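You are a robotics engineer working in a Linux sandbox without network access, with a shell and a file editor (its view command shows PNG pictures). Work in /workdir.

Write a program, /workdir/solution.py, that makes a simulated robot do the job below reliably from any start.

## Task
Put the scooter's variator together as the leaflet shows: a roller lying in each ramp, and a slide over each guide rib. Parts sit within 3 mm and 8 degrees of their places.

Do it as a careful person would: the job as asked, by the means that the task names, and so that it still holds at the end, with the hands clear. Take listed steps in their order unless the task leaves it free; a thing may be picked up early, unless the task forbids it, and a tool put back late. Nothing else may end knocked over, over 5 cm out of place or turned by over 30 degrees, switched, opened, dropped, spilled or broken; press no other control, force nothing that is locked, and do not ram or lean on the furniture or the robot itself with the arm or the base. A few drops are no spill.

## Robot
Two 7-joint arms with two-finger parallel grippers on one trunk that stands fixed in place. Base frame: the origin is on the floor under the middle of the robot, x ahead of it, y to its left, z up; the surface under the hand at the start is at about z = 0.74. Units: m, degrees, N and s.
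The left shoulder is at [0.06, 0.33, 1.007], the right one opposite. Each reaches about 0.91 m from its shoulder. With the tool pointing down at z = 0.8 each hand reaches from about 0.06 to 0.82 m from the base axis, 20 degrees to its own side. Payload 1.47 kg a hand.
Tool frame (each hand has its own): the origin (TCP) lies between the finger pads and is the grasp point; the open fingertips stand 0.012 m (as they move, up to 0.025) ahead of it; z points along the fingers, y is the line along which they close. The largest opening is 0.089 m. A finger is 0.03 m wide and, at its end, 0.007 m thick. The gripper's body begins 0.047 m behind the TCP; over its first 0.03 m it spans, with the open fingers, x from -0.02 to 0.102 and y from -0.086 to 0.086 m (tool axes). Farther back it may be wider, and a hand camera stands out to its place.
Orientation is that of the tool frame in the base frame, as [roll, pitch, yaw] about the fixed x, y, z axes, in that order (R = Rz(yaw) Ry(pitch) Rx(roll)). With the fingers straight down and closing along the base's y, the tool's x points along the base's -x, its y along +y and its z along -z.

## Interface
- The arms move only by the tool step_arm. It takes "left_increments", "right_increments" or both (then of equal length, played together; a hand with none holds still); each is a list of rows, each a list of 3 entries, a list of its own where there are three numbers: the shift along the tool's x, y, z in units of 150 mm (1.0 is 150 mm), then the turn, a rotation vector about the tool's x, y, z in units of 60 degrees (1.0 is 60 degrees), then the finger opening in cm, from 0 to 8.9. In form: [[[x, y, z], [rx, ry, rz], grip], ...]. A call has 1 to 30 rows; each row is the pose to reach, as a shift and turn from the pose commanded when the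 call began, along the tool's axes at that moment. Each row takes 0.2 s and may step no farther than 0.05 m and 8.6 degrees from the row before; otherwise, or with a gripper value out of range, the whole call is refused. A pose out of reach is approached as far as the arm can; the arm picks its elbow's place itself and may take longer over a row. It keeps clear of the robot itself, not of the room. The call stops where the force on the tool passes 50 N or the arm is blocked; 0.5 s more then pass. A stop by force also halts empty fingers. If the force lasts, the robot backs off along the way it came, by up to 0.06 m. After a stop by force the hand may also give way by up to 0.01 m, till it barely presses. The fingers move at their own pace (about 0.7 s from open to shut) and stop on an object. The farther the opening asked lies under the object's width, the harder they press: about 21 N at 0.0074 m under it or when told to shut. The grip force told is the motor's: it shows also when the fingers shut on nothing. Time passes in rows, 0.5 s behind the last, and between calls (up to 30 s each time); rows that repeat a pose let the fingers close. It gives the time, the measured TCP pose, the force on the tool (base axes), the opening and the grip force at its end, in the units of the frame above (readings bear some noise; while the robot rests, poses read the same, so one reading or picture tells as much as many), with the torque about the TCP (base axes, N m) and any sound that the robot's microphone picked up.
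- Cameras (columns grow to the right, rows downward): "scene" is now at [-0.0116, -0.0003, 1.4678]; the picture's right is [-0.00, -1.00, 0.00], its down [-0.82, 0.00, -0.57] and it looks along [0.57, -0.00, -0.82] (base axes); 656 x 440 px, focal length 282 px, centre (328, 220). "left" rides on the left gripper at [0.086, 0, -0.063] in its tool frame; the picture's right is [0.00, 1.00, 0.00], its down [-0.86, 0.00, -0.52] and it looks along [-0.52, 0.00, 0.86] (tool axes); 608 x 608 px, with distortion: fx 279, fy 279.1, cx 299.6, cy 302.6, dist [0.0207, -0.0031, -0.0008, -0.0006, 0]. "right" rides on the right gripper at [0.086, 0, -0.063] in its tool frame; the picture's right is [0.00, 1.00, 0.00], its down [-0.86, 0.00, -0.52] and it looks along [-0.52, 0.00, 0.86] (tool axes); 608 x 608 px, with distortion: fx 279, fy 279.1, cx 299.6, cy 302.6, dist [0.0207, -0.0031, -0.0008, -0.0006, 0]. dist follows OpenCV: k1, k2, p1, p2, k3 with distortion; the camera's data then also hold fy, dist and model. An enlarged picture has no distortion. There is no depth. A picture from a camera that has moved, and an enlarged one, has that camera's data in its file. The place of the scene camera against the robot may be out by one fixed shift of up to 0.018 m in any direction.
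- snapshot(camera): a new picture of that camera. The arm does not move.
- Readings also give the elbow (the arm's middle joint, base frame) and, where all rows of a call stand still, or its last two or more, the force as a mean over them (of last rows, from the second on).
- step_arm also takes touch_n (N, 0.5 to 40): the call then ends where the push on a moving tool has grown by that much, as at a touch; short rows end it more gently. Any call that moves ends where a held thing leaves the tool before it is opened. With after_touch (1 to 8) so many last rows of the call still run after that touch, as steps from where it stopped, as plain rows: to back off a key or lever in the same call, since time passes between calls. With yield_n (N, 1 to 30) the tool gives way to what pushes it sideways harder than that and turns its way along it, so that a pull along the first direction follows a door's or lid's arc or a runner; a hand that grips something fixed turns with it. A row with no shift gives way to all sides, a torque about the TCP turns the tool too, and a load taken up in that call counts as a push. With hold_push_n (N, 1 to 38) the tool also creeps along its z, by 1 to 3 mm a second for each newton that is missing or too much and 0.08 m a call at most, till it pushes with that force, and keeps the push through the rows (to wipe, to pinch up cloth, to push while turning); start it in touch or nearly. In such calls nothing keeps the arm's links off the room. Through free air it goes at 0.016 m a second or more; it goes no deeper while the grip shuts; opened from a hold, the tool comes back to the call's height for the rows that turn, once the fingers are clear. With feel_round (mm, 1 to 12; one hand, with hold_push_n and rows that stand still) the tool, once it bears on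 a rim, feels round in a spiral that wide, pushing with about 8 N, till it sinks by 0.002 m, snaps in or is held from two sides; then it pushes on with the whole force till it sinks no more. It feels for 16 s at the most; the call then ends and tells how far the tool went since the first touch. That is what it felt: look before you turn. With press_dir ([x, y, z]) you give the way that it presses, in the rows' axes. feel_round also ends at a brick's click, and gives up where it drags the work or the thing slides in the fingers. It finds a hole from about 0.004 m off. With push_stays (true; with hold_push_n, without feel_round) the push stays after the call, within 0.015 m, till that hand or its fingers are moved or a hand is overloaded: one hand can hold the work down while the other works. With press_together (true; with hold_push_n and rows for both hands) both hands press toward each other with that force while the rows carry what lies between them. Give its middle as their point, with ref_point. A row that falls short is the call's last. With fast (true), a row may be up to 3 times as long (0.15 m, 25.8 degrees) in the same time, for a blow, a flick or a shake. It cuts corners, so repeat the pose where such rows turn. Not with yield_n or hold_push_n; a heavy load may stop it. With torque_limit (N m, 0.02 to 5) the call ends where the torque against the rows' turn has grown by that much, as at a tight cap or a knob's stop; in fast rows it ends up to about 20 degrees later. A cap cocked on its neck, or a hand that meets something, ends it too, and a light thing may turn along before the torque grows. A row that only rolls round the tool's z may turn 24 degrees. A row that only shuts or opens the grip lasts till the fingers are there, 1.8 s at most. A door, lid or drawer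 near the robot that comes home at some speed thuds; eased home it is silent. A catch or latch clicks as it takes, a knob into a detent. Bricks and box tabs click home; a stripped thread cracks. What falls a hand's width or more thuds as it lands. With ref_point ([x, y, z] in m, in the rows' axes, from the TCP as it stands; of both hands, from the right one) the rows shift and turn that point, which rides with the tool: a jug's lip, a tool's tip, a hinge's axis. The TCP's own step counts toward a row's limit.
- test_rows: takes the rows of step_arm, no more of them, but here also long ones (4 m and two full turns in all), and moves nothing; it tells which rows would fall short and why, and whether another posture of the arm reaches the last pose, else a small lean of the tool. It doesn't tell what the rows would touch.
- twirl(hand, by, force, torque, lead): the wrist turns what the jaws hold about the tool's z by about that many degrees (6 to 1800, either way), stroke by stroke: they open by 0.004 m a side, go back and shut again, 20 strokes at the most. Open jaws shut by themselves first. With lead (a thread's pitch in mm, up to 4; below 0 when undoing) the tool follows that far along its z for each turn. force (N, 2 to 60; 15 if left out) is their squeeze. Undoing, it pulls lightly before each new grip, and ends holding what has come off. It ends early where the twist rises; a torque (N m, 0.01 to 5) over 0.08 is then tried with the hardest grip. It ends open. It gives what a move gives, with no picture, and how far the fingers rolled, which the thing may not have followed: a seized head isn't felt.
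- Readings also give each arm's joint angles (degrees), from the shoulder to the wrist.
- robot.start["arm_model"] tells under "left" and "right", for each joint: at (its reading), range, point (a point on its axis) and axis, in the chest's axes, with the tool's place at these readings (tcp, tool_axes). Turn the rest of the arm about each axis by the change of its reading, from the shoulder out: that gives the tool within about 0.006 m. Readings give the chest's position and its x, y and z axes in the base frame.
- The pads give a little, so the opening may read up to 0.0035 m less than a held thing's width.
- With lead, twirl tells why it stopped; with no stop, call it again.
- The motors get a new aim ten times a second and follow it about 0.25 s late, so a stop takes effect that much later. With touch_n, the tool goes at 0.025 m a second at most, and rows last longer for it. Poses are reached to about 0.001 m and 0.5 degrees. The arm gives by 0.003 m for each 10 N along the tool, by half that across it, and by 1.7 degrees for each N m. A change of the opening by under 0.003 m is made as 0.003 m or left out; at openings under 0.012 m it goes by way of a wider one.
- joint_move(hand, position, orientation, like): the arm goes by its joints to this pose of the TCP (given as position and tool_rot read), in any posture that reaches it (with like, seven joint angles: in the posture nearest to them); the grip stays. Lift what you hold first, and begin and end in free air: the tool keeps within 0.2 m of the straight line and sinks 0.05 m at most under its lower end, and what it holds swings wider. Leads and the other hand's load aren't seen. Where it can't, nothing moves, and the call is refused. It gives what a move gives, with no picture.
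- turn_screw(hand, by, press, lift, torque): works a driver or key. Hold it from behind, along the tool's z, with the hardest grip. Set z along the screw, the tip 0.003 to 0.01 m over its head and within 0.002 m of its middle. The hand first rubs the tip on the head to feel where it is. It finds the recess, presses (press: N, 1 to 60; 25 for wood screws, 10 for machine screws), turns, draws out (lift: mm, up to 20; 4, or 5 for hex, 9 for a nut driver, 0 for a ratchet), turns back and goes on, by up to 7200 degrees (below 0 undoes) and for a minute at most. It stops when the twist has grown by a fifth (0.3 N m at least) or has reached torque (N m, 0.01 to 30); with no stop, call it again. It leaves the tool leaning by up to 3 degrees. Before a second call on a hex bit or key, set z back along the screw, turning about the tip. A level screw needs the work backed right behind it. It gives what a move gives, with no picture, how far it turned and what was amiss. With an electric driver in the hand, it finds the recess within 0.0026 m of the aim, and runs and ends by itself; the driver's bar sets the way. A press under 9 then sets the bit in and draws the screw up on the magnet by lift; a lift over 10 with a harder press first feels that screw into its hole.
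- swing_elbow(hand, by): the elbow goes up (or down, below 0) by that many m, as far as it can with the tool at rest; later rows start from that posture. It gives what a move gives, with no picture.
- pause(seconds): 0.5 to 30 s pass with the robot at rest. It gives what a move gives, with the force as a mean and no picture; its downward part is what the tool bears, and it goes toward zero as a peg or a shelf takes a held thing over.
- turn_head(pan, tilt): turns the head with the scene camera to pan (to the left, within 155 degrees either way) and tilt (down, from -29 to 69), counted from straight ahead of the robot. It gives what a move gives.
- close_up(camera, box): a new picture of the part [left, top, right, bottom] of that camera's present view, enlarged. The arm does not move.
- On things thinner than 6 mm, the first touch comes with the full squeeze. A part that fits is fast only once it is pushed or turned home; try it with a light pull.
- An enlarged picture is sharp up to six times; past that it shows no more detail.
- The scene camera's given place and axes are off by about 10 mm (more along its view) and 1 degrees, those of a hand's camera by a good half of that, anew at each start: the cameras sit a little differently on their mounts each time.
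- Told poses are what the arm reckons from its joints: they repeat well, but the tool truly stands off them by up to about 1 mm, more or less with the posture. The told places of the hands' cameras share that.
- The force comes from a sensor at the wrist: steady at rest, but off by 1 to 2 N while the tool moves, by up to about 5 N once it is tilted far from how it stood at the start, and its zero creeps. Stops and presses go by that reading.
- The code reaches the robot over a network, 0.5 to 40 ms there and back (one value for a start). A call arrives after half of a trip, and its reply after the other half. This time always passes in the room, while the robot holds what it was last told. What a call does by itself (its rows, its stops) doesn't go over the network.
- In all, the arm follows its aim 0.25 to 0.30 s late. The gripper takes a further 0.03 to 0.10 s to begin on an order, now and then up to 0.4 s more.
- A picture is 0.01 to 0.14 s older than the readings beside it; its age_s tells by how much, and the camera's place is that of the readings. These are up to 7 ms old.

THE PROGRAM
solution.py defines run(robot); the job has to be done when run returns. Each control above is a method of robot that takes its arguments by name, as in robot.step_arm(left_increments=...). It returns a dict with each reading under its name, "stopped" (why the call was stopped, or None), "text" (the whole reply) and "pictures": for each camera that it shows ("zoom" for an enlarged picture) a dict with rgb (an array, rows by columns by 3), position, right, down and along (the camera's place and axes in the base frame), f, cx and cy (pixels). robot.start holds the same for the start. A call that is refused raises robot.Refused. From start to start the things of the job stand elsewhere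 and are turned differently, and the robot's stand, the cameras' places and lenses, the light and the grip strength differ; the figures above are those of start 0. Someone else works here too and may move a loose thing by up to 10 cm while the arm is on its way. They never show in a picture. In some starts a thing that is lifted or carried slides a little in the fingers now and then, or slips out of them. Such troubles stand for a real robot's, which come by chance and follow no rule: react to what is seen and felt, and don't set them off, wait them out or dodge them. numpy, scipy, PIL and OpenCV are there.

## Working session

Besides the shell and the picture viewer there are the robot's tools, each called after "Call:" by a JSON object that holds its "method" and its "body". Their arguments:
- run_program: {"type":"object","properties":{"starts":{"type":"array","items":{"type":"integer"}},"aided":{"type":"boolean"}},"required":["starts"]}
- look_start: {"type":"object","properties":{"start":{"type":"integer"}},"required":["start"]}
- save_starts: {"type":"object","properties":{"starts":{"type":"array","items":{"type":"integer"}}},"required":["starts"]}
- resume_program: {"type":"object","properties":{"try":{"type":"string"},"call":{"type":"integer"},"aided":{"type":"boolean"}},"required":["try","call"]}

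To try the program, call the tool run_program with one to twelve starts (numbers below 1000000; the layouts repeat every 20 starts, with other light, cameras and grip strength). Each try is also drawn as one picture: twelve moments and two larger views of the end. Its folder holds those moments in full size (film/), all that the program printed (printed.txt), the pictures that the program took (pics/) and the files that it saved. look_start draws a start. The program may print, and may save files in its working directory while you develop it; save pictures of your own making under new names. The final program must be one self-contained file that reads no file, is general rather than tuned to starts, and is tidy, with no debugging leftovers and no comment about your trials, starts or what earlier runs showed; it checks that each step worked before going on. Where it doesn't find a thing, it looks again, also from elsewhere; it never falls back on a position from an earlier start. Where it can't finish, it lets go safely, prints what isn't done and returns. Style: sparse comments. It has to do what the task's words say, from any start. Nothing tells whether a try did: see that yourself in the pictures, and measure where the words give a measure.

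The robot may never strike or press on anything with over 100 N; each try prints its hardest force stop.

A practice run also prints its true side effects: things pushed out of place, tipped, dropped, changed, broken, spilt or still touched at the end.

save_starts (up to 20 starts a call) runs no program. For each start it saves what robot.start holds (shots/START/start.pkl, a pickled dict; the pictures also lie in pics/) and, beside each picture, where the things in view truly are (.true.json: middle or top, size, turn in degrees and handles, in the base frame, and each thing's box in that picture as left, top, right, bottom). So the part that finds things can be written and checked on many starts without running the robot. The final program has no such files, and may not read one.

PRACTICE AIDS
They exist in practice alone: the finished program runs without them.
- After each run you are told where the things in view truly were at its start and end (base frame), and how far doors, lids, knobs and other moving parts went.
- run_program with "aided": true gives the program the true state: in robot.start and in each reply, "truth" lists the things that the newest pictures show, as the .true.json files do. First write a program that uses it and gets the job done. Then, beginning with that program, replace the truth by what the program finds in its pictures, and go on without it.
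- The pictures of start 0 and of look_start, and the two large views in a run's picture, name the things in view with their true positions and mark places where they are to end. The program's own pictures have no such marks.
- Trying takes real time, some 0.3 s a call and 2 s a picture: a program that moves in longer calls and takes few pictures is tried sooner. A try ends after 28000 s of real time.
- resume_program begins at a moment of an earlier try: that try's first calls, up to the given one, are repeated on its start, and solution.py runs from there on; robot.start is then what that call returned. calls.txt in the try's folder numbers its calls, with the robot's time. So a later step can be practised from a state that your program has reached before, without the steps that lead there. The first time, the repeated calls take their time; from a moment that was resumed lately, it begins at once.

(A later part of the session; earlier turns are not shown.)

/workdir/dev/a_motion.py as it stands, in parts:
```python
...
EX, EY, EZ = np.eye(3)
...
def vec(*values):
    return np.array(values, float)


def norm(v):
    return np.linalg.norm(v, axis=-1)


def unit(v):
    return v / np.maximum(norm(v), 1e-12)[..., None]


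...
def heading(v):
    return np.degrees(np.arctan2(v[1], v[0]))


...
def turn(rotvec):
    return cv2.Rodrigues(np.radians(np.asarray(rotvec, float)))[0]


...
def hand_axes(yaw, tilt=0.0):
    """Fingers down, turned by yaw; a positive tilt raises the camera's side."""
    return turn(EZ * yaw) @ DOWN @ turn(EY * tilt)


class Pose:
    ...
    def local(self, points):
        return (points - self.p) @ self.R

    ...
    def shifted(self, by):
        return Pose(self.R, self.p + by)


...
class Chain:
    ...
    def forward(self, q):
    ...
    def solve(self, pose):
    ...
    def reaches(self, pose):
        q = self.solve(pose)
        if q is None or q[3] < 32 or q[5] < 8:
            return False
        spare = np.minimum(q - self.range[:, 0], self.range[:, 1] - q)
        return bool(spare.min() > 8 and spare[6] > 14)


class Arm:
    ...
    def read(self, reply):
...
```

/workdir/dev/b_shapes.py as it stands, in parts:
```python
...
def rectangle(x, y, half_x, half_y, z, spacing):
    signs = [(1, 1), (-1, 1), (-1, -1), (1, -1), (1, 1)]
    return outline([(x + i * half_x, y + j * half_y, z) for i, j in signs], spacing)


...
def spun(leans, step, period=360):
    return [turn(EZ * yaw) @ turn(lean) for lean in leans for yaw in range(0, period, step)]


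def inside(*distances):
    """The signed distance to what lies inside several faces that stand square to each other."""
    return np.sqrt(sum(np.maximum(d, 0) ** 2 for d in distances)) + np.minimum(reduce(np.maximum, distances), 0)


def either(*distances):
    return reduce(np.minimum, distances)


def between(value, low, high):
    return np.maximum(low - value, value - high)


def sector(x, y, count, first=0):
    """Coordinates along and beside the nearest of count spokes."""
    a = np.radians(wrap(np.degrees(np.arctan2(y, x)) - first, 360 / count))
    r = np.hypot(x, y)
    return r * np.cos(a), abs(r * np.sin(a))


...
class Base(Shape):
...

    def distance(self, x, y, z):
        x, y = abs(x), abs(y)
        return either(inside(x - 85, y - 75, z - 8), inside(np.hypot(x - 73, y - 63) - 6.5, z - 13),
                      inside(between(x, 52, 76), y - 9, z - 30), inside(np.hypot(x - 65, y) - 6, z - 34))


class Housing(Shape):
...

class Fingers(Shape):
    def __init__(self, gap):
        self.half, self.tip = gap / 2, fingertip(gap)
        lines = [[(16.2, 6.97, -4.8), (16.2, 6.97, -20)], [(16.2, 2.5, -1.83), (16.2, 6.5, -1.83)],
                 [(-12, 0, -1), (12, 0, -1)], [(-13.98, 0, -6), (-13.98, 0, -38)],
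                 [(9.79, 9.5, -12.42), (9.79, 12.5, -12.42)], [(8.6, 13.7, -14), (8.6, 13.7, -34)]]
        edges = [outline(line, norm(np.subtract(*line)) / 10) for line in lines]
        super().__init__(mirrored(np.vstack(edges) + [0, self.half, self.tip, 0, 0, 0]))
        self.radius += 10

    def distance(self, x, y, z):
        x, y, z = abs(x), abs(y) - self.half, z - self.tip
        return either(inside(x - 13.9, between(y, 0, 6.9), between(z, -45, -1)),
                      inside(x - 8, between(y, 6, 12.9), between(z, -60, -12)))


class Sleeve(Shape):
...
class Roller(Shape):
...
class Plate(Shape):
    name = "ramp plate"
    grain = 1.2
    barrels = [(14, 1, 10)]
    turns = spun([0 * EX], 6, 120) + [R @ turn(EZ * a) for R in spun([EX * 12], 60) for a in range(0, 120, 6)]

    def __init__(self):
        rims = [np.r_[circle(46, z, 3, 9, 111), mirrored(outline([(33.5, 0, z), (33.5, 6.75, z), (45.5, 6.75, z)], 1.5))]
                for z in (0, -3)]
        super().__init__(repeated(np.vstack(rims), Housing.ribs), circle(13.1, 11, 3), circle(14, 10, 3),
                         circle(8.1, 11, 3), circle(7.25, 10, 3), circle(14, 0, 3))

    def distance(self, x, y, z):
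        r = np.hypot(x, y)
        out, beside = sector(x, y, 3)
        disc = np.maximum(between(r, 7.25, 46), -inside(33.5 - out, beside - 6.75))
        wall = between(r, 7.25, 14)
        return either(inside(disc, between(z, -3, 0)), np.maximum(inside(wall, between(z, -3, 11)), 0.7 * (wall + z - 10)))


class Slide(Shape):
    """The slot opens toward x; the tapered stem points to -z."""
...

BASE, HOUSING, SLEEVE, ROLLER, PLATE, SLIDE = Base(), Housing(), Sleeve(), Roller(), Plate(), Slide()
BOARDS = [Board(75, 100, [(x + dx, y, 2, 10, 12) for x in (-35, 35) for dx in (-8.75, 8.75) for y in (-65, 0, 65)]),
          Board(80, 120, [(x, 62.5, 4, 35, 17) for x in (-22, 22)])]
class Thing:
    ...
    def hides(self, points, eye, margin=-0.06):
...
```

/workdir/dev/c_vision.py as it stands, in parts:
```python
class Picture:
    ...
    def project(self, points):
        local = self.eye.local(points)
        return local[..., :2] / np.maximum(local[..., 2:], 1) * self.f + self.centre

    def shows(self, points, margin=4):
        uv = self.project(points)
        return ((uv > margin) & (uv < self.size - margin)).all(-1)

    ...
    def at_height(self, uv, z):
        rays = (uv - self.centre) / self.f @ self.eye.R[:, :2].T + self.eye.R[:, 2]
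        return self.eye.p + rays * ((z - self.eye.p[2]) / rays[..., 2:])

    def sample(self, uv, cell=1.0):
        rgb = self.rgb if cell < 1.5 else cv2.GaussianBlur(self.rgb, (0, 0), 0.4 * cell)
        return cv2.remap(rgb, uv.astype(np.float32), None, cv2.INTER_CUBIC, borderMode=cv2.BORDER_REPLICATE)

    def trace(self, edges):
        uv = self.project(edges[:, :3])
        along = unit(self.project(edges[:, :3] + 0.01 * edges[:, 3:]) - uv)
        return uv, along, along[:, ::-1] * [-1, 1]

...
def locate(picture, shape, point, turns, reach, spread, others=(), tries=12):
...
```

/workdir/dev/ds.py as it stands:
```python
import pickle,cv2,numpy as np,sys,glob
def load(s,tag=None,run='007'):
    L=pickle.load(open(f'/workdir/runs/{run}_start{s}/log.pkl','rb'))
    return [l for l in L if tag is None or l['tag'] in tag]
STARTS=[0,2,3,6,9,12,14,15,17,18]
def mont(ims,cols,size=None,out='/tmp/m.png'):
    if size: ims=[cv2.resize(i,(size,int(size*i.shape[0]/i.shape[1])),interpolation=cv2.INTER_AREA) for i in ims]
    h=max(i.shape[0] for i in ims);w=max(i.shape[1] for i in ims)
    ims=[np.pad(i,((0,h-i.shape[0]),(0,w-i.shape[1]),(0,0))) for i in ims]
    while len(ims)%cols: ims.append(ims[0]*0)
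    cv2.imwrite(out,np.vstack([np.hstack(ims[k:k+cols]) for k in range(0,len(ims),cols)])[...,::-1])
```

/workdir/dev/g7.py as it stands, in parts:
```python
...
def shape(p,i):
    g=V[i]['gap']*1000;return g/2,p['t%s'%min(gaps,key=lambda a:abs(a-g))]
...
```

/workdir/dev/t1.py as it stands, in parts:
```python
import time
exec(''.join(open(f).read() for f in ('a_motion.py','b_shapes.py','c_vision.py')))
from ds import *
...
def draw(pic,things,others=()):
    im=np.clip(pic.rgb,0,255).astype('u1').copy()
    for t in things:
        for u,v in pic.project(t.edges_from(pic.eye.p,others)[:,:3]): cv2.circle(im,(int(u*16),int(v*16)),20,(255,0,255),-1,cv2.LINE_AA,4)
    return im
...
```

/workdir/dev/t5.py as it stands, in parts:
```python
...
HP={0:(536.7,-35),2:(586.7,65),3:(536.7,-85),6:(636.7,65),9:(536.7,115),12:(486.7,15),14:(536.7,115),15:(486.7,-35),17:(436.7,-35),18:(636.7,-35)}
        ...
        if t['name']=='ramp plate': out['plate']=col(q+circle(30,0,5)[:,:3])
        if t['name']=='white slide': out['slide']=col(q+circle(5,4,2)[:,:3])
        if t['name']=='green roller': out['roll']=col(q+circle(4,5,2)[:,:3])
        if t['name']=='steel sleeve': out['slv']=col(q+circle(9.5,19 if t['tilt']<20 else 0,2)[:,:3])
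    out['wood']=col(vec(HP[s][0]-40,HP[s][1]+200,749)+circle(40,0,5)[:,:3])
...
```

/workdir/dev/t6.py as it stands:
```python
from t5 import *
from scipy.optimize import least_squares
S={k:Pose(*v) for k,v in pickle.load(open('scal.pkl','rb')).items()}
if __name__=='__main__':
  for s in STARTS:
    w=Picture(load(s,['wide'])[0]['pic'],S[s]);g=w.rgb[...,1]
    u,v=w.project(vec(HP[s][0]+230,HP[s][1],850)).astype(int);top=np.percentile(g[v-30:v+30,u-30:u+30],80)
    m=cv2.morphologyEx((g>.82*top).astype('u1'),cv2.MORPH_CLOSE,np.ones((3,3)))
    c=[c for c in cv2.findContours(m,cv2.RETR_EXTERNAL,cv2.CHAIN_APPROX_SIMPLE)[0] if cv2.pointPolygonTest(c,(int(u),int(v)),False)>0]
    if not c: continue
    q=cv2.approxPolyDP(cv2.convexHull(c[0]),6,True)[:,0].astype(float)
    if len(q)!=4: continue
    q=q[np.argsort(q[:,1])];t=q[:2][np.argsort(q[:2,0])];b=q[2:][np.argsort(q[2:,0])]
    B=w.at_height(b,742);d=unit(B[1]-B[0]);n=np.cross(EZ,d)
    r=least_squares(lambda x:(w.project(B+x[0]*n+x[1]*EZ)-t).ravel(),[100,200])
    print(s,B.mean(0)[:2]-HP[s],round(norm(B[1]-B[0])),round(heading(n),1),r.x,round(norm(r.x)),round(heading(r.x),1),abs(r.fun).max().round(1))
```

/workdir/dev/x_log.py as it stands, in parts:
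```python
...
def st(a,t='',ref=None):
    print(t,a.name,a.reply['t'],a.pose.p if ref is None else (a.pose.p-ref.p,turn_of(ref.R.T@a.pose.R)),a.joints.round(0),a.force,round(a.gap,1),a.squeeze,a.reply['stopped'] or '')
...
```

```bash
cd /workdir/dev && python3 - <<'E'
s=open('b_shapes.py').read()
s=s.replace('''class Fingers(Shape):''','''class Leaflet(Shape):
    """An A3 sheet that leans back; x runs up from its lower edge."""
    grain = 5.0
    turns = [turn(EZ * yaw) @ turn(-61 * EY) for yaw in range(-20, 21, 2)]

    def __init__(self):
        super().__init__(rectangle(148.5, 0, 148.5, 210, 0, 12))

    def distance(self, x, y, z):
        return inside(between(x, 0, 297), abs(y) - 210, between(z, -100, 0))


class Fingers(Shape):''')
s=s.replace("BASE, HOUSING, SLEEVE, ROLLER, PLATE, SLIDE = Base(), Housing(), Sleeve(), Roller(), Plate(), Slide()","BASE, HOUSING, LEAFLET = Base(), Housing(), Leaflet()\nSLEEVE, ROLLER, PLATE, SLIDE = Sleeve(), Roller(), Plate(), Slide()")
s=s.replace('''    def distance(self, x, y, z):
        wall, end = between(np.hypot(x, y), 7.3, 12)''','''    def coloured(self, light, green, blue):
        return (light > 0.3) & (abs(green) < 0.06) & (blue > -0.12)

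    def distance(self, x, y, z):
        wall, end = between(np.hypot(x, y), 7.3, 12)''')
s=s.replace('''    def distance(self, x, y, z):
        wall, end = np.hypot(x, y) - 9''','''    def coloured(self, light, green, blue):
        return (green > 0.36) & (green + 0.6 * blue > 0.15)

    def distance(self, x, y, z):
        wall, end = np.hypot(x, y) - 9''')
s=s.replace('''    def distance(self, x, y, z):
        r = np.hypot(x, y)
        out, beside = sector(x, y, 3)
''','''    def coloured(self, light, green, blue):
        return (between(green, 0.05, 0.3) < 0) & (blue < -0.4)

    def distance(self, x, y, z):
        r = np.hypot(x, y)
        out, beside = sector(x, y, 3)
''')
s=s.replace('''    def distance(self, x, y, z):
        y, taper''','''    def coloured(self, light, green, blue):
        return (light > 0.5) & (abs(green) < 0.06) & (blue > -0.16)

    def distance(self, x, y, z):
        y, taper''')
open('b_shapes.py','w').write(s)
s=open('c_vision.py').read()
s=s.replace('''    def trace(self, edges):''','''    def colours(self, white):
        """Each pixel's lightness and its lean toward green and toward blue, against white."""
        red, green, blue = np.moveaxis(np.log((self.rgb + 3) / white), 2, 0)
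        return np.exp(green), green - 0.62 * red - 0.38 * blue, blue - green

    def covered(self, mask, things, z, margin):
        """Those pixels of a mask where one of the things stands before the level z."""
        v, u = np.nonzero(mask)
        points = self.at_height(np.c_[u, v], z)
        result = np.zeros_like(mask)
        for thing in things:
            result[v, u] |= thing.hides(points, self.eye.p, margin)
        return result

    def trace(self, edges):''')
s+='''

def detect(picture, shape, white, table, known):
    """The parts of one shape that a picture shows beside the known things."""
    mask = shape.coloured(*picture.colours(white))
    mask &= ~picture.covered(mask, known, table + 12, 2.5)
    mask = cv2.morphologyEx(mask.astype(np.uint8), cv2.MORPH_OPEN, np.ones((2, 2)))
    count, labels, stats, centres = cv2.connectedComponentsWithStats(mask)
    found = []
    for label in 1 + np.argsort(-stats[1:, 4])[:40]:
        scale = picture.scale(picture.at_height(centres[label], table))
        if scale <= 0 or stats[label, 2:4].max() > 6 * shape.radius * scale:
            continue
        blob = labels == label
        for _ in range(3):
            blob &= ~picture.covered(blob, found, table - 10, 2)
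            if blob.sum() < 0.12 * (shape.radius * scale) ** 2:
                break
            point = picture.at_height(np.argwhere(blob).mean(0)[::-1], table + 14)
            thing = locate(picture, shape, point, shape.turns, max(18, shape.radius), (10, 10, 5, 8, 8, 15), known, 5)
            if thing.score < 0.5:
                break
            found.append(thing)
    return sorted(found, key=lambda thing: -thing.score)
'''
open('c_vision.py','w').write(s)
E
cat > t7.py <<'E'
from t6 import *
SH={'green roller':ROLLER,'white slide':SLIDE,'ramp plate':PLATE,'steel sleeve':SLEEVE}
ims=[]
for s in STARTS:
    t0=time.time()
    l=load(s,['wide'])[0];w=Picture(l['pic'],S[s]);tr=l['truth'];H=Thing(HOUSING,Pose(turn(EZ*30),HP[s]+(740,)))
    B=locate(w,BASE,H.pose.p,spun([0*EZ],3,180),3,(.3,.3,.1,.05,.05,5),[H],2)
    Lf=max((locate(w,LEAFLET,H.pose.p+(150,dy,2),LEAFLET.turns,100,(20,20,.5,.3,2,5),tries=4) for dy in(-120,0,120)),key=lambda t:t.score)
    white=np.percentile(w.sample(w.project(Lf.pose(np.mgrid[20:280:10,-190:190:10,:1].T[0]*1.))),70,axis=(0,1))
    li,g,b=w.colours(white)
    X,Y=np.meshgrid(np.arange(-260,200,4),np.arange(-420,420,4));G=H.pose.p+np.dstack([X,Y,0*X+9])
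    m=cv2.remap(((abs(g+.02)<.07)&(between(b,-.5,-.17)<0)).astype('u1'),w.project(G).astype('f4'),None,cv2.INTER_NEAREST)
    m=cv2.morphologyEx(m,cv2.MORPH_OPEN,np.ones((7,7)));n,lab,st,ce=cv2.connectedComponentsWithStats(m);bs=[]
    for k in range(1,n):
        if st[k,4]*16>12000:
            bs.append(max((locate(w,sh,G[lab==k].mean(0),spun([0*EZ],3),40,(9,9,.1,.05,.05,5),tries=4) for sh in BOARDS),key=lambda t:t.score))
    known=[H,B,Lf]+bs
    print(s,'B',round(B.score,2),'L',round(Lf.score,2),white.round(),[(BOARDS.index(t.shape),round(heading(t.pose.R[:,0])),round(float(t.score),2)) for t in bs],round(time.time()-t0,1),end=' ')
    for nm,sh in SH.items():
        F=[]
        for l in load(s,['tile']): F+=detect(Picture(l['pic'],S[s]),sh,white,740,known+F)
        T=np.array([t['centre'] for t in tr if t['name']==nm])*1000
        print('|',sh.name,len(T),*[f'{t.score*100:.0f}/{norm(T-t.pose.p).min():.0f}' for t in F],end=' ')
        known+=[t for t in F if t.score>.65]
    print(round(time.time()-t0))
    ims.append(draw(w,known)[30:340,130:560])
mont(ims[:9],3)
E
python3 t7.py
```

```text
0 B 0.76 L 0.87 [220. 204. 191.] [(1, -84, 0.9), (0, -89, 0.76)] 2.7 | roller 6 98/18 98/18 98/18 88/5 83/6 96/13 96/13 96/13 93/25 93/25 93/25 82/5 | slide 3 83/8 61/166 83/8 69/477 69/477 69/477 68/478 68/477 68/477 68/477 68/478 68/478 67/477 67/477 67/477 66/476 66/476 66/476 66/476 68/608 68/608 67/610 50/462 | ramp plate 1 51/638 51/638 50/638 88/3 | sleeve 1 87/7 55/452 55/452 53/452 82/571 81/570 81/571 60/690 59/525 59/525 59/525 56/537 56/537 53/691 52/529 52/468 51/689 50/489 52
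2 B 0.67 L 0.8 [198. 178. 159.] [(1, -81, 0.92), (0, 86, 0.71)] 2.9 | roller 6 76/4 79/6 80/5 66/6 | slide 3 59/373 57/408 56/408 56/408 55/408 55/408 55/408 55/149 52/151 52/405 52/405 52/405 76/8 67/431 65/454 65/455 65/455 65/455 65/431 65/455 65/453 64/430 77/9 62/293 61/296 60/314 57/290 57/290 57/290 79/434 | ramp plate 1 73/565 73/565 72/566 84/2 | sleeve 1 77/487 75/375 75/9 67/377 66/377 65/487 60/481 75/734 71/474 69/715 68/599 68/583 66/715 64/397 62/568 62/565 62/565 60/506 59/565 57/395 55/395 55/466 54/495 51/476 50/447 78/955 78/955 78/955 55
3 B 0.77 L 0.78 [168. 154. 137.] [(1, -90, 0.88), (0, 90, 0.76)] 2.9 | roller 6 84/5 79/5 71/5 69/5 79/6 90/26 90/26 89/26 | slide 3 81/537 81/537 80/8 78/8 77/8 76/537 72/709 61/666 56/666 52/665 95/508 65/532 65/532 65/532 63/532 62/532 61/498 61/498 61/498 74/799 74/596 74/596 73/841 73/841 73/841 69/581 56/583 56/583 56/583 55/659 55/654 60/148 56/145 56/151 | ramp plate 1 87/4 92/5 | sleeve 1 94/467 94/721 93/567 92/712 92/712 90/513 84/612 80/811 69/768 69/768 66/767 51/729 75/31 89/877 86/877 86/877 71/667 69/819 67/705 66/591 66/591 66/591 66/651 66/819 66/819 63/462 63/498 58/491 58/671 58/670 58/670 57/629 52/642 59
6 B 0.69 L 0.81 [194. 173. 150.] [(1, -86, 0.89), (0, 101, 0.68)] 2.8 | roller 6 75/6 64/6 79/3 80/5 78/6 | slide 3 86/441 86/441 86/441 83/3 76/8 75/256 73/9 59/140 59/140 58/140 58/256 53/254 61/555 61/555 60/555 60/555 60/555 60/555 58/397 58/220 56/397 56/397 51/240 50/242 66/441 | ramp plate 1 81/3 | sleeve 1 74/2 69/381 64/370 59/804 58/788 64/521 64/521 64/521 63/384 61/409 61/410 61/337 58/352 57/447 57/311 57/447 57/447 57/287 56/362 55/287 51/484 50/494 50/494 58/1042 54/1036 51/1027 40
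9 B 0.77 L 0.8 [171. 160. 145.] [(1, -72, 0.83), (0, -87, 0.72)] 2.7 | roller 6 86/21 86/21 86/21 71/7 79/6 79/5 74/5 | slide 3 83/7 81/7 65/660 64/653 63/653 65/489 65/489 65/489 64/484 64/484 63/484 63/492 71/11 51/577 51/577 51/577 65/647 65/647 64/647 | ramp plate 1 88/5 | sleeve 1 69/637 67/8 67/637 67/637 70/795 70/795 69/795 63/658 62/659 61/659 58/656 57/520 57/485 56/566 56/565 56/566 79/847 77/840 41
12 B 0.73 L 0.8 [182. 174. 167.] [(1, -85, 0.91), (0, -89, 0.8)] 2.8 | roller 6 83/5 80/5 87/7 84/4 79/5 83/5 | slide 3 78/8 66/589 66/589 65/589 59/218 59/218 58/219 81/8 71/362 70/362 70/362 70/362 68/362 68/362 64/354 64/354 64/363 64/363 64/363 63/354 83/633 65/213 65/213 65/213 61/821 61/821 61/821 60/508 58/474 54/497 51/526 | ramp plate 1 90/4 93/10 | sleeve 1 86/544 73/16 57/443 56/438 52/393 69/628 78/492 78/492 78/492 72/409 72/409 72/409 70/636 70/637 69/637 68/451 68/722 68/420 65/451 65/451 64/507 63/685 63/507 63/507 63/354 63/357 62/357 56/685 56
14 B 0.7 L 0.78 [209. 195. 178.] [(1, -88, 0.9), (0, 88, 0.74)] 2.9 | roller 6 76/5 73/6 71/6 96/11 96/11 96/11 94/19 94/19 94/19 70/5 | slide 3 79/8 79/7 51/214 69/566 65/558 64/558 63/558 63/558 63/558 82/9 | ramp plate 1 52/616 52/615 51/615 87/3 | sleeve 1 70/2 82/933 63/703 63/703 62/703 61/540 60/540 60/540 58/397 56/437 56/559 56/404 56/381 52/451 83/1027 42
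15 B 0.82 L 0.92 [187. 178. 170.] [(1, -90, 0.88), (0, 90, 0.82)] 2.9 | roller 6 85/6 89/7 85/5 82/5 80/4 | slide 3 80/7 78/8 58/53 57/53 55/54 53/516 53/515 52/521 76/558 76/558 69/540 69/540 69/540 69/540 69/540 69/540 67/541 64/541 64/541 64/541 73/370 71/10 64/442 64/425 62/689 59/699 59/695 58/740 58/740 58/740 55/479 50/581 | ramp plate 1 88/3 92/4 | sleeve 1 85/7 75/565 70/565 65/565 63/498 58/372 69/470 68/594 83/818 78/834 78/827 76/605 62/494 61/599 61/602 60/599 60/395 59/587 59/413 58/600 58/600 58/600 57/767 56/526 56/526 56/766 56/526 55/594 54/543 53/407 53/443 51/723 69
17 B 0.81 L 0.89 [219. 198. 172.] [(1, -87, 0.9), (0, 90, 0.75)] 3.2 | roller 6 75/27 69/7 87/6 85/6 85/6 78/5 | slide 3 83/9 77/8 75/8 67/395 67/395 66/394 58/62 58/60 55/373 55/373 55/373 88/649 88/649 88/649 85/395 85/395 85/395 85/682 | ramp plate 1 89/3 53/792 | sleeve 1 92/13 77/622 67/531 79/765 68/462 66/754 65/423 64/768 61/455 60/529 59/613 59/614 59/615 57/617 56/561 56/561 56/561 56/440 55/439 55/515 51/605 46
18 B 0.71 L 0.78 [193. 177. 154.] [(1, -90, 0.82), (0, 70, 0.72)] 3.3 | roller 6 78/6 79/5 59/31 52/31 51/31 84/8 72/5 72/6 | slide 3 75/9 73/8 68/361 68/361 62/361 62/489 62/489 62/489 58/482 58/482 58/482 60/526 59/536 59/536 58/331 58/335 54/167 54/167 54/167 54/167 51/174 51/174 85/303 74/2 | ramp plate 1 84/3 | sleeve 1 52/521 50/521 68/517 64/322 63/4 58/423 58/281 58/502 56/499 56/499 56/306 54/387 53/387 52/330 52
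```

```bash
cd /workdir/dev && python3 - <<'E'
s=open('c_vision.py').read()
s=s[:s.index("def detect(")]+'''def is_mat(light, green, blue):
    return (between(green, 0.06, 0.33) < 0) & (blue > -0.3)


def is_wood(light, green, blue):
    return (between(green, -0.09, 0.05) < 0) & (between(blue, -0.5, -0.17) < 0)


def is_red(light, green, blue):
    return (green < -0.3) & (blue > -0.45)


def grounded(thing, eye, table, known):
    """The thing moved along the line of sight till it rests on the table or on a known thing."""
    ray = unit(thing.pose.p - eye)
    points = thing.pose(thing.shape.edges[:, :3])
    shifts = ((table - points[:, 2].min()) / ray[2] - np.arange(0, 90, 0.5))[:, None] * ray
    gaps = either(*[other.distance(points + shifts[:, None]).min(1) for other in known])
    return Thing(thing.shape, thing.pose.shifted(shifts[np.argmax(gaps > -1)]), thing.score)


def detect(picture, shape, white, table, known):
    """The parts of one shape that a picture shows beside the known things, the surest first."""
    colours = picture.colours(white)
    ground = is_mat(*colours) | is_wood(*colours) | is_red(*colours)
    mask = shape.coloured(*colours)
    mask &= ~picture.covered(mask, known, table + 13, 2.5)
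    mask = cv2.morphologyEx(mask.astype(np.uint8), cv2.MORPH_OPEN, np.ones((2, 2)))
    _, labels, stats, centres = cv2.connectedComponentsWithStats(mask)
    found = []
    for label in 1 + np.argsort(-stats[1:, 4]):
        size = shape.radius * picture.scale(picture.at_height(centres[label], table))
        if size < 4 or stats[label, 2:4].max() > 6 * size or stats[label, 4] < 0.12 * size ** 2:
            continue
        blob = labels == label
        away = cv2.distanceTransform((~blob).astype(np.uint8), cv2.DIST_L2, 3)
        if ground[(away > 0.4 * size) & (away < size)].mean() < 0.35:
            continue
        while (area := blob.sum()) >= 0.12 * size ** 2:
            point = picture.at_height(np.argwhere(blob).mean(0)[::-1], table + 14)
            thing = locate(picture, shape, point, shape.turns, shape.radius, (10, 10, 5, 8, 8, 15), known + found, 5)
            blob &= ~picture.covered(blob, [thing], table - 20, 3)
            whole = picture.shows(thing.pose(shape.edges[:, :3])).all()
            if thing.score < 0.5 or not whole or blob.sum() > 0.7 * area:
                break
            found.append(thing)
    return [grounded(thing, picture.eye.p, table, known) for thing in sorted(found, key=lambda thing: -thing.score)]
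'''
open('c_vision.py','w').write(s)
s=open('t7.py').read()
s=s.replace("F+=detect(Picture(l['pic'],S[s]),sh,white,740,known+F)","F+=[t for t in detect(Picture(l['pic'],S[s]),sh,white,740,known+F) if norm(t.pose.p-H.pose.p)<520]")
open('t7.py','w').write(s)
E
python3 t7.py | cut -d']' -f3-
```

```text
 3.1 | roller 6 88/1 83/1 83/11 82/1 81/1 | slide 3 83/1 61/164 61/167 83/1 | ramp plate 1 88/7 | sleeve 1 87/0 29
 3.2 | roller 6 79/2 76/1 80/12 78/1 76/19 66/1 | slide 3 55/146 55/147 76/1 77/2 85/455 | ramp plate 1 84/4 | sleeve 1 75/2 31
 3.2 | roller 6 84/1 79/1 71/1 70/1 79/0 73/1 | slide 3 80/1 78/1 78/1 68/153 | ramp plate 1 87/4 | sleeve 1 63/496 81/1 34
 3.3 | roller 6 75/1 64/1 87/1 87/1 78/2 76/1 80/1 78/1 | slide 3 73/1 59/138 53/155 76/1 75/1 72/0 51/137 | ramp plate 1 81/43 | sleeve 1 75/1 34
 3.2 | roller 6 85/11 71/1 79/2 79/1 74/1 | slide 3 78/1 74/1 80/1 68/1 | ramp plate 1 97/8 88/8 | sleeve 1 67/0 31
 3.1 | roller 6 83/0 80/1 87/1 84/1 79/1 83/1 | slide 3 78/1 58/217 81/1 | ramp plate 1 90/4 | sleeve 1 74/1 30
 3.2 | roller 6 76/1 73/0 71/1 | slide 3 79/1 79/1 51/213 82/1 78/1 | ramp plate 1 87/9 | sleeve 1 70/2 28
 3.1 | roller 6 84/11 89/0 85/2 82/1 80/1 83/1 | slide 3 80/1 78/1 55/55 53/60 79/1 | ramp plate 1 88/8 | sleeve 1 85/1 59/407 54/537 42
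 2.9 | roller 6 87/1 85/1 85/0 81/9 78/1 85/0 83/22 82/1 | slide 3 83/1 77/1 75/1 58/60 | ramp plate 1 89/7 | sleeve 1 92/8 68/459 61/524 25
 3.1 | roller 6 78/1 79/1 73/0 86/0 72/0 72/1 | slide 3 75/1 73/1 76/177 54/173 74/1 | ramp plate 1 84/9 | sleeve 1 64/321 62/19 30
```

View /tmp/m.png

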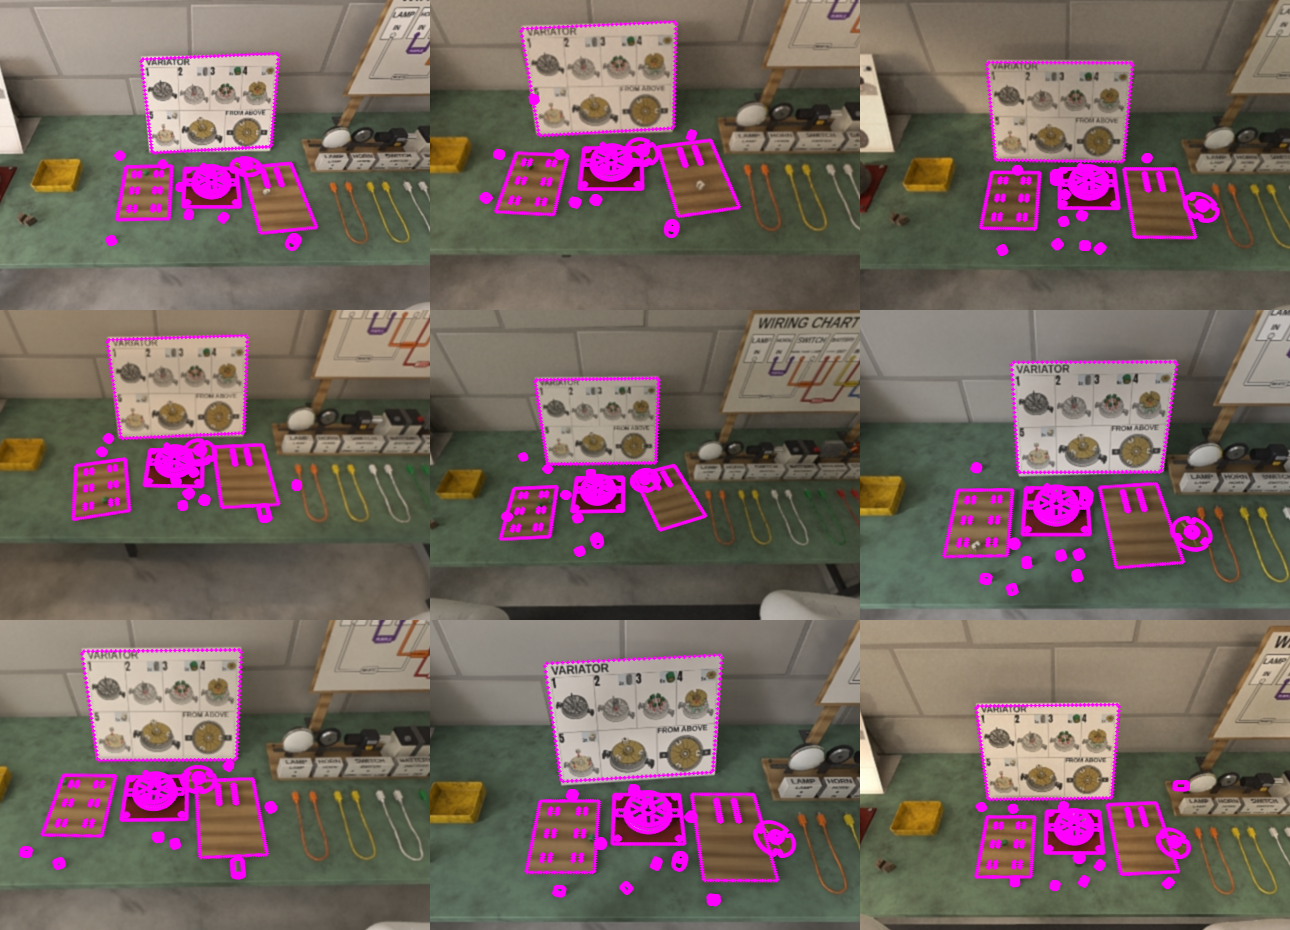

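```bash
cd /workdir/dev
cat > t8.py <<'E'
from t1 import *
st=pickle.load(open('../shots/0/start.pkl','rb'))
class R: start=st
A=Arm(R,'left');c=A.chain;print(c.range.T)
for yaw,tilt in((0,0),(60,70),(150,70),(150,-30)):
    P=Pose(hand_axes(yaw,tilt),[400,0,760]);q=c.solve(P);T,pts,ax=c.forward(q);print(yaw,tilt,q.round());print(np.c_[pts[3:],P.local(pts[3:])].round())
for p in([400,0,750],[500,100,750],[300,100,750]):
  print(p,round(heading(vec(*p)-c.shoulder)))
  for tilt in(-35,45,65,80):
    out=[]
    for yaw in range(0,360,20):
        P=Pose(hand_axes(yaw,tilt),p);P=P.shifted(-22*P.R[:,2]);out.append(f'{c.forward(c.solve(P))[1][3:,2].min()-740:4.0f}' if c.reaches(P) else '   -')
    print(tilt,*out)
E
python3 t8.py; ls ../runs/003_start0/film | head -20
```

```text
[[-175. -116. -175.   -3. -175.  -95. -175.]
 [ 175.  118.  175.  181.  175.  178.  175.]]
0 0 [  44.   21.    0.  128.    0.   31. -136.]
[[ 171.  222. 1261.  229.  222. -501.]
 [ 345.   53. 1007.   55.   53. -247.]
 [ 345.   53. 1007.   55.   53. -247.]
 [ 400.    0.  910.    0.    0. -150.]]
60 70 [  18.   41.    0.  116.   71.   76. -156.]
[[ 281.  259. 1193.  351.  233. -303.]
 [ 478.  195.  910.   70.   30. -247.]
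 [ 478.  195.  910.   70.   30. -247.]
 [ 470.  122.  811.    0.    0. -150.]]
150 70 [  54.   25.    0.  150. -155.   66.  178.]
[[ 161.  192. 1250.  357.  -46. -453.]
 [ 223.  105.  916.   76.   -3. -247.]
 [ 223.  105.  916.   76.   -3. -247.]
 [ 278.   70.  811.    0.   -0. -150.]]
150 -30 [41. 40.  0. 94.  6. 75.  8.]
[[ 232.  178. 1196. -421.  -70. -261.]
 [ 456.  -20. 1011.  -75.  -11. -247.]
 [ 456.  -20. 1011.  -75.  -11. -247.]
 [ 465.  -37.  890.   -0.    0. -150.]]
[400, 0, 750] -44
-35  151  151  151  151  151  151  151  151  151  151  151  151  151  151  151  151    -  151
45  131  132  132  132  132  132    -    -  132  131  131  132  131  131  132    -    -    -
65   83   83   83   83   83    -    -    -    -    -   83   83   83   83    -    -    -    -
80    -   40   40   40    -    -    -    -    -    -    -   40   40   40    -    -    -    -
[500, 100, 750] -28
-35  151  151  151  151  151  151  151  151  151  151  151  151  151  151  151  151    -    -
45    -  131  132  132  132  132  132    -    -  131  132  131  131  131  131  132    -    -
65    -   83   83   83   83   83    -    -    -    -    -   83   83   83   83    -    -    -
80    -    -   40   40   40    -    -    -    -    -    -   40   40   40    -    -    -    -
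[300, 100, 750] -44
-35  151  151  151  151  151  151  151  151  151  151  151  151  151  151  151  151    -  151
45    -  132  132  132  131  131    -    -    -  131  131  131  132    -    -    -    -    -
65    -    -    -    -    -    -    -    -    -    -    -    -    -    -    -    -    -    -
80    -    -    -    -    -    -   40    -   40    -    -    -    -    -    -    -    -    -
00_0s.png
01_7s.png
02_7s.png
03_14s.png
04_22s.png
05_27s.png
06_27s.png
07_33s.png
08_38s.png
09_44s.png
10_44s.png
11_44s.png
```

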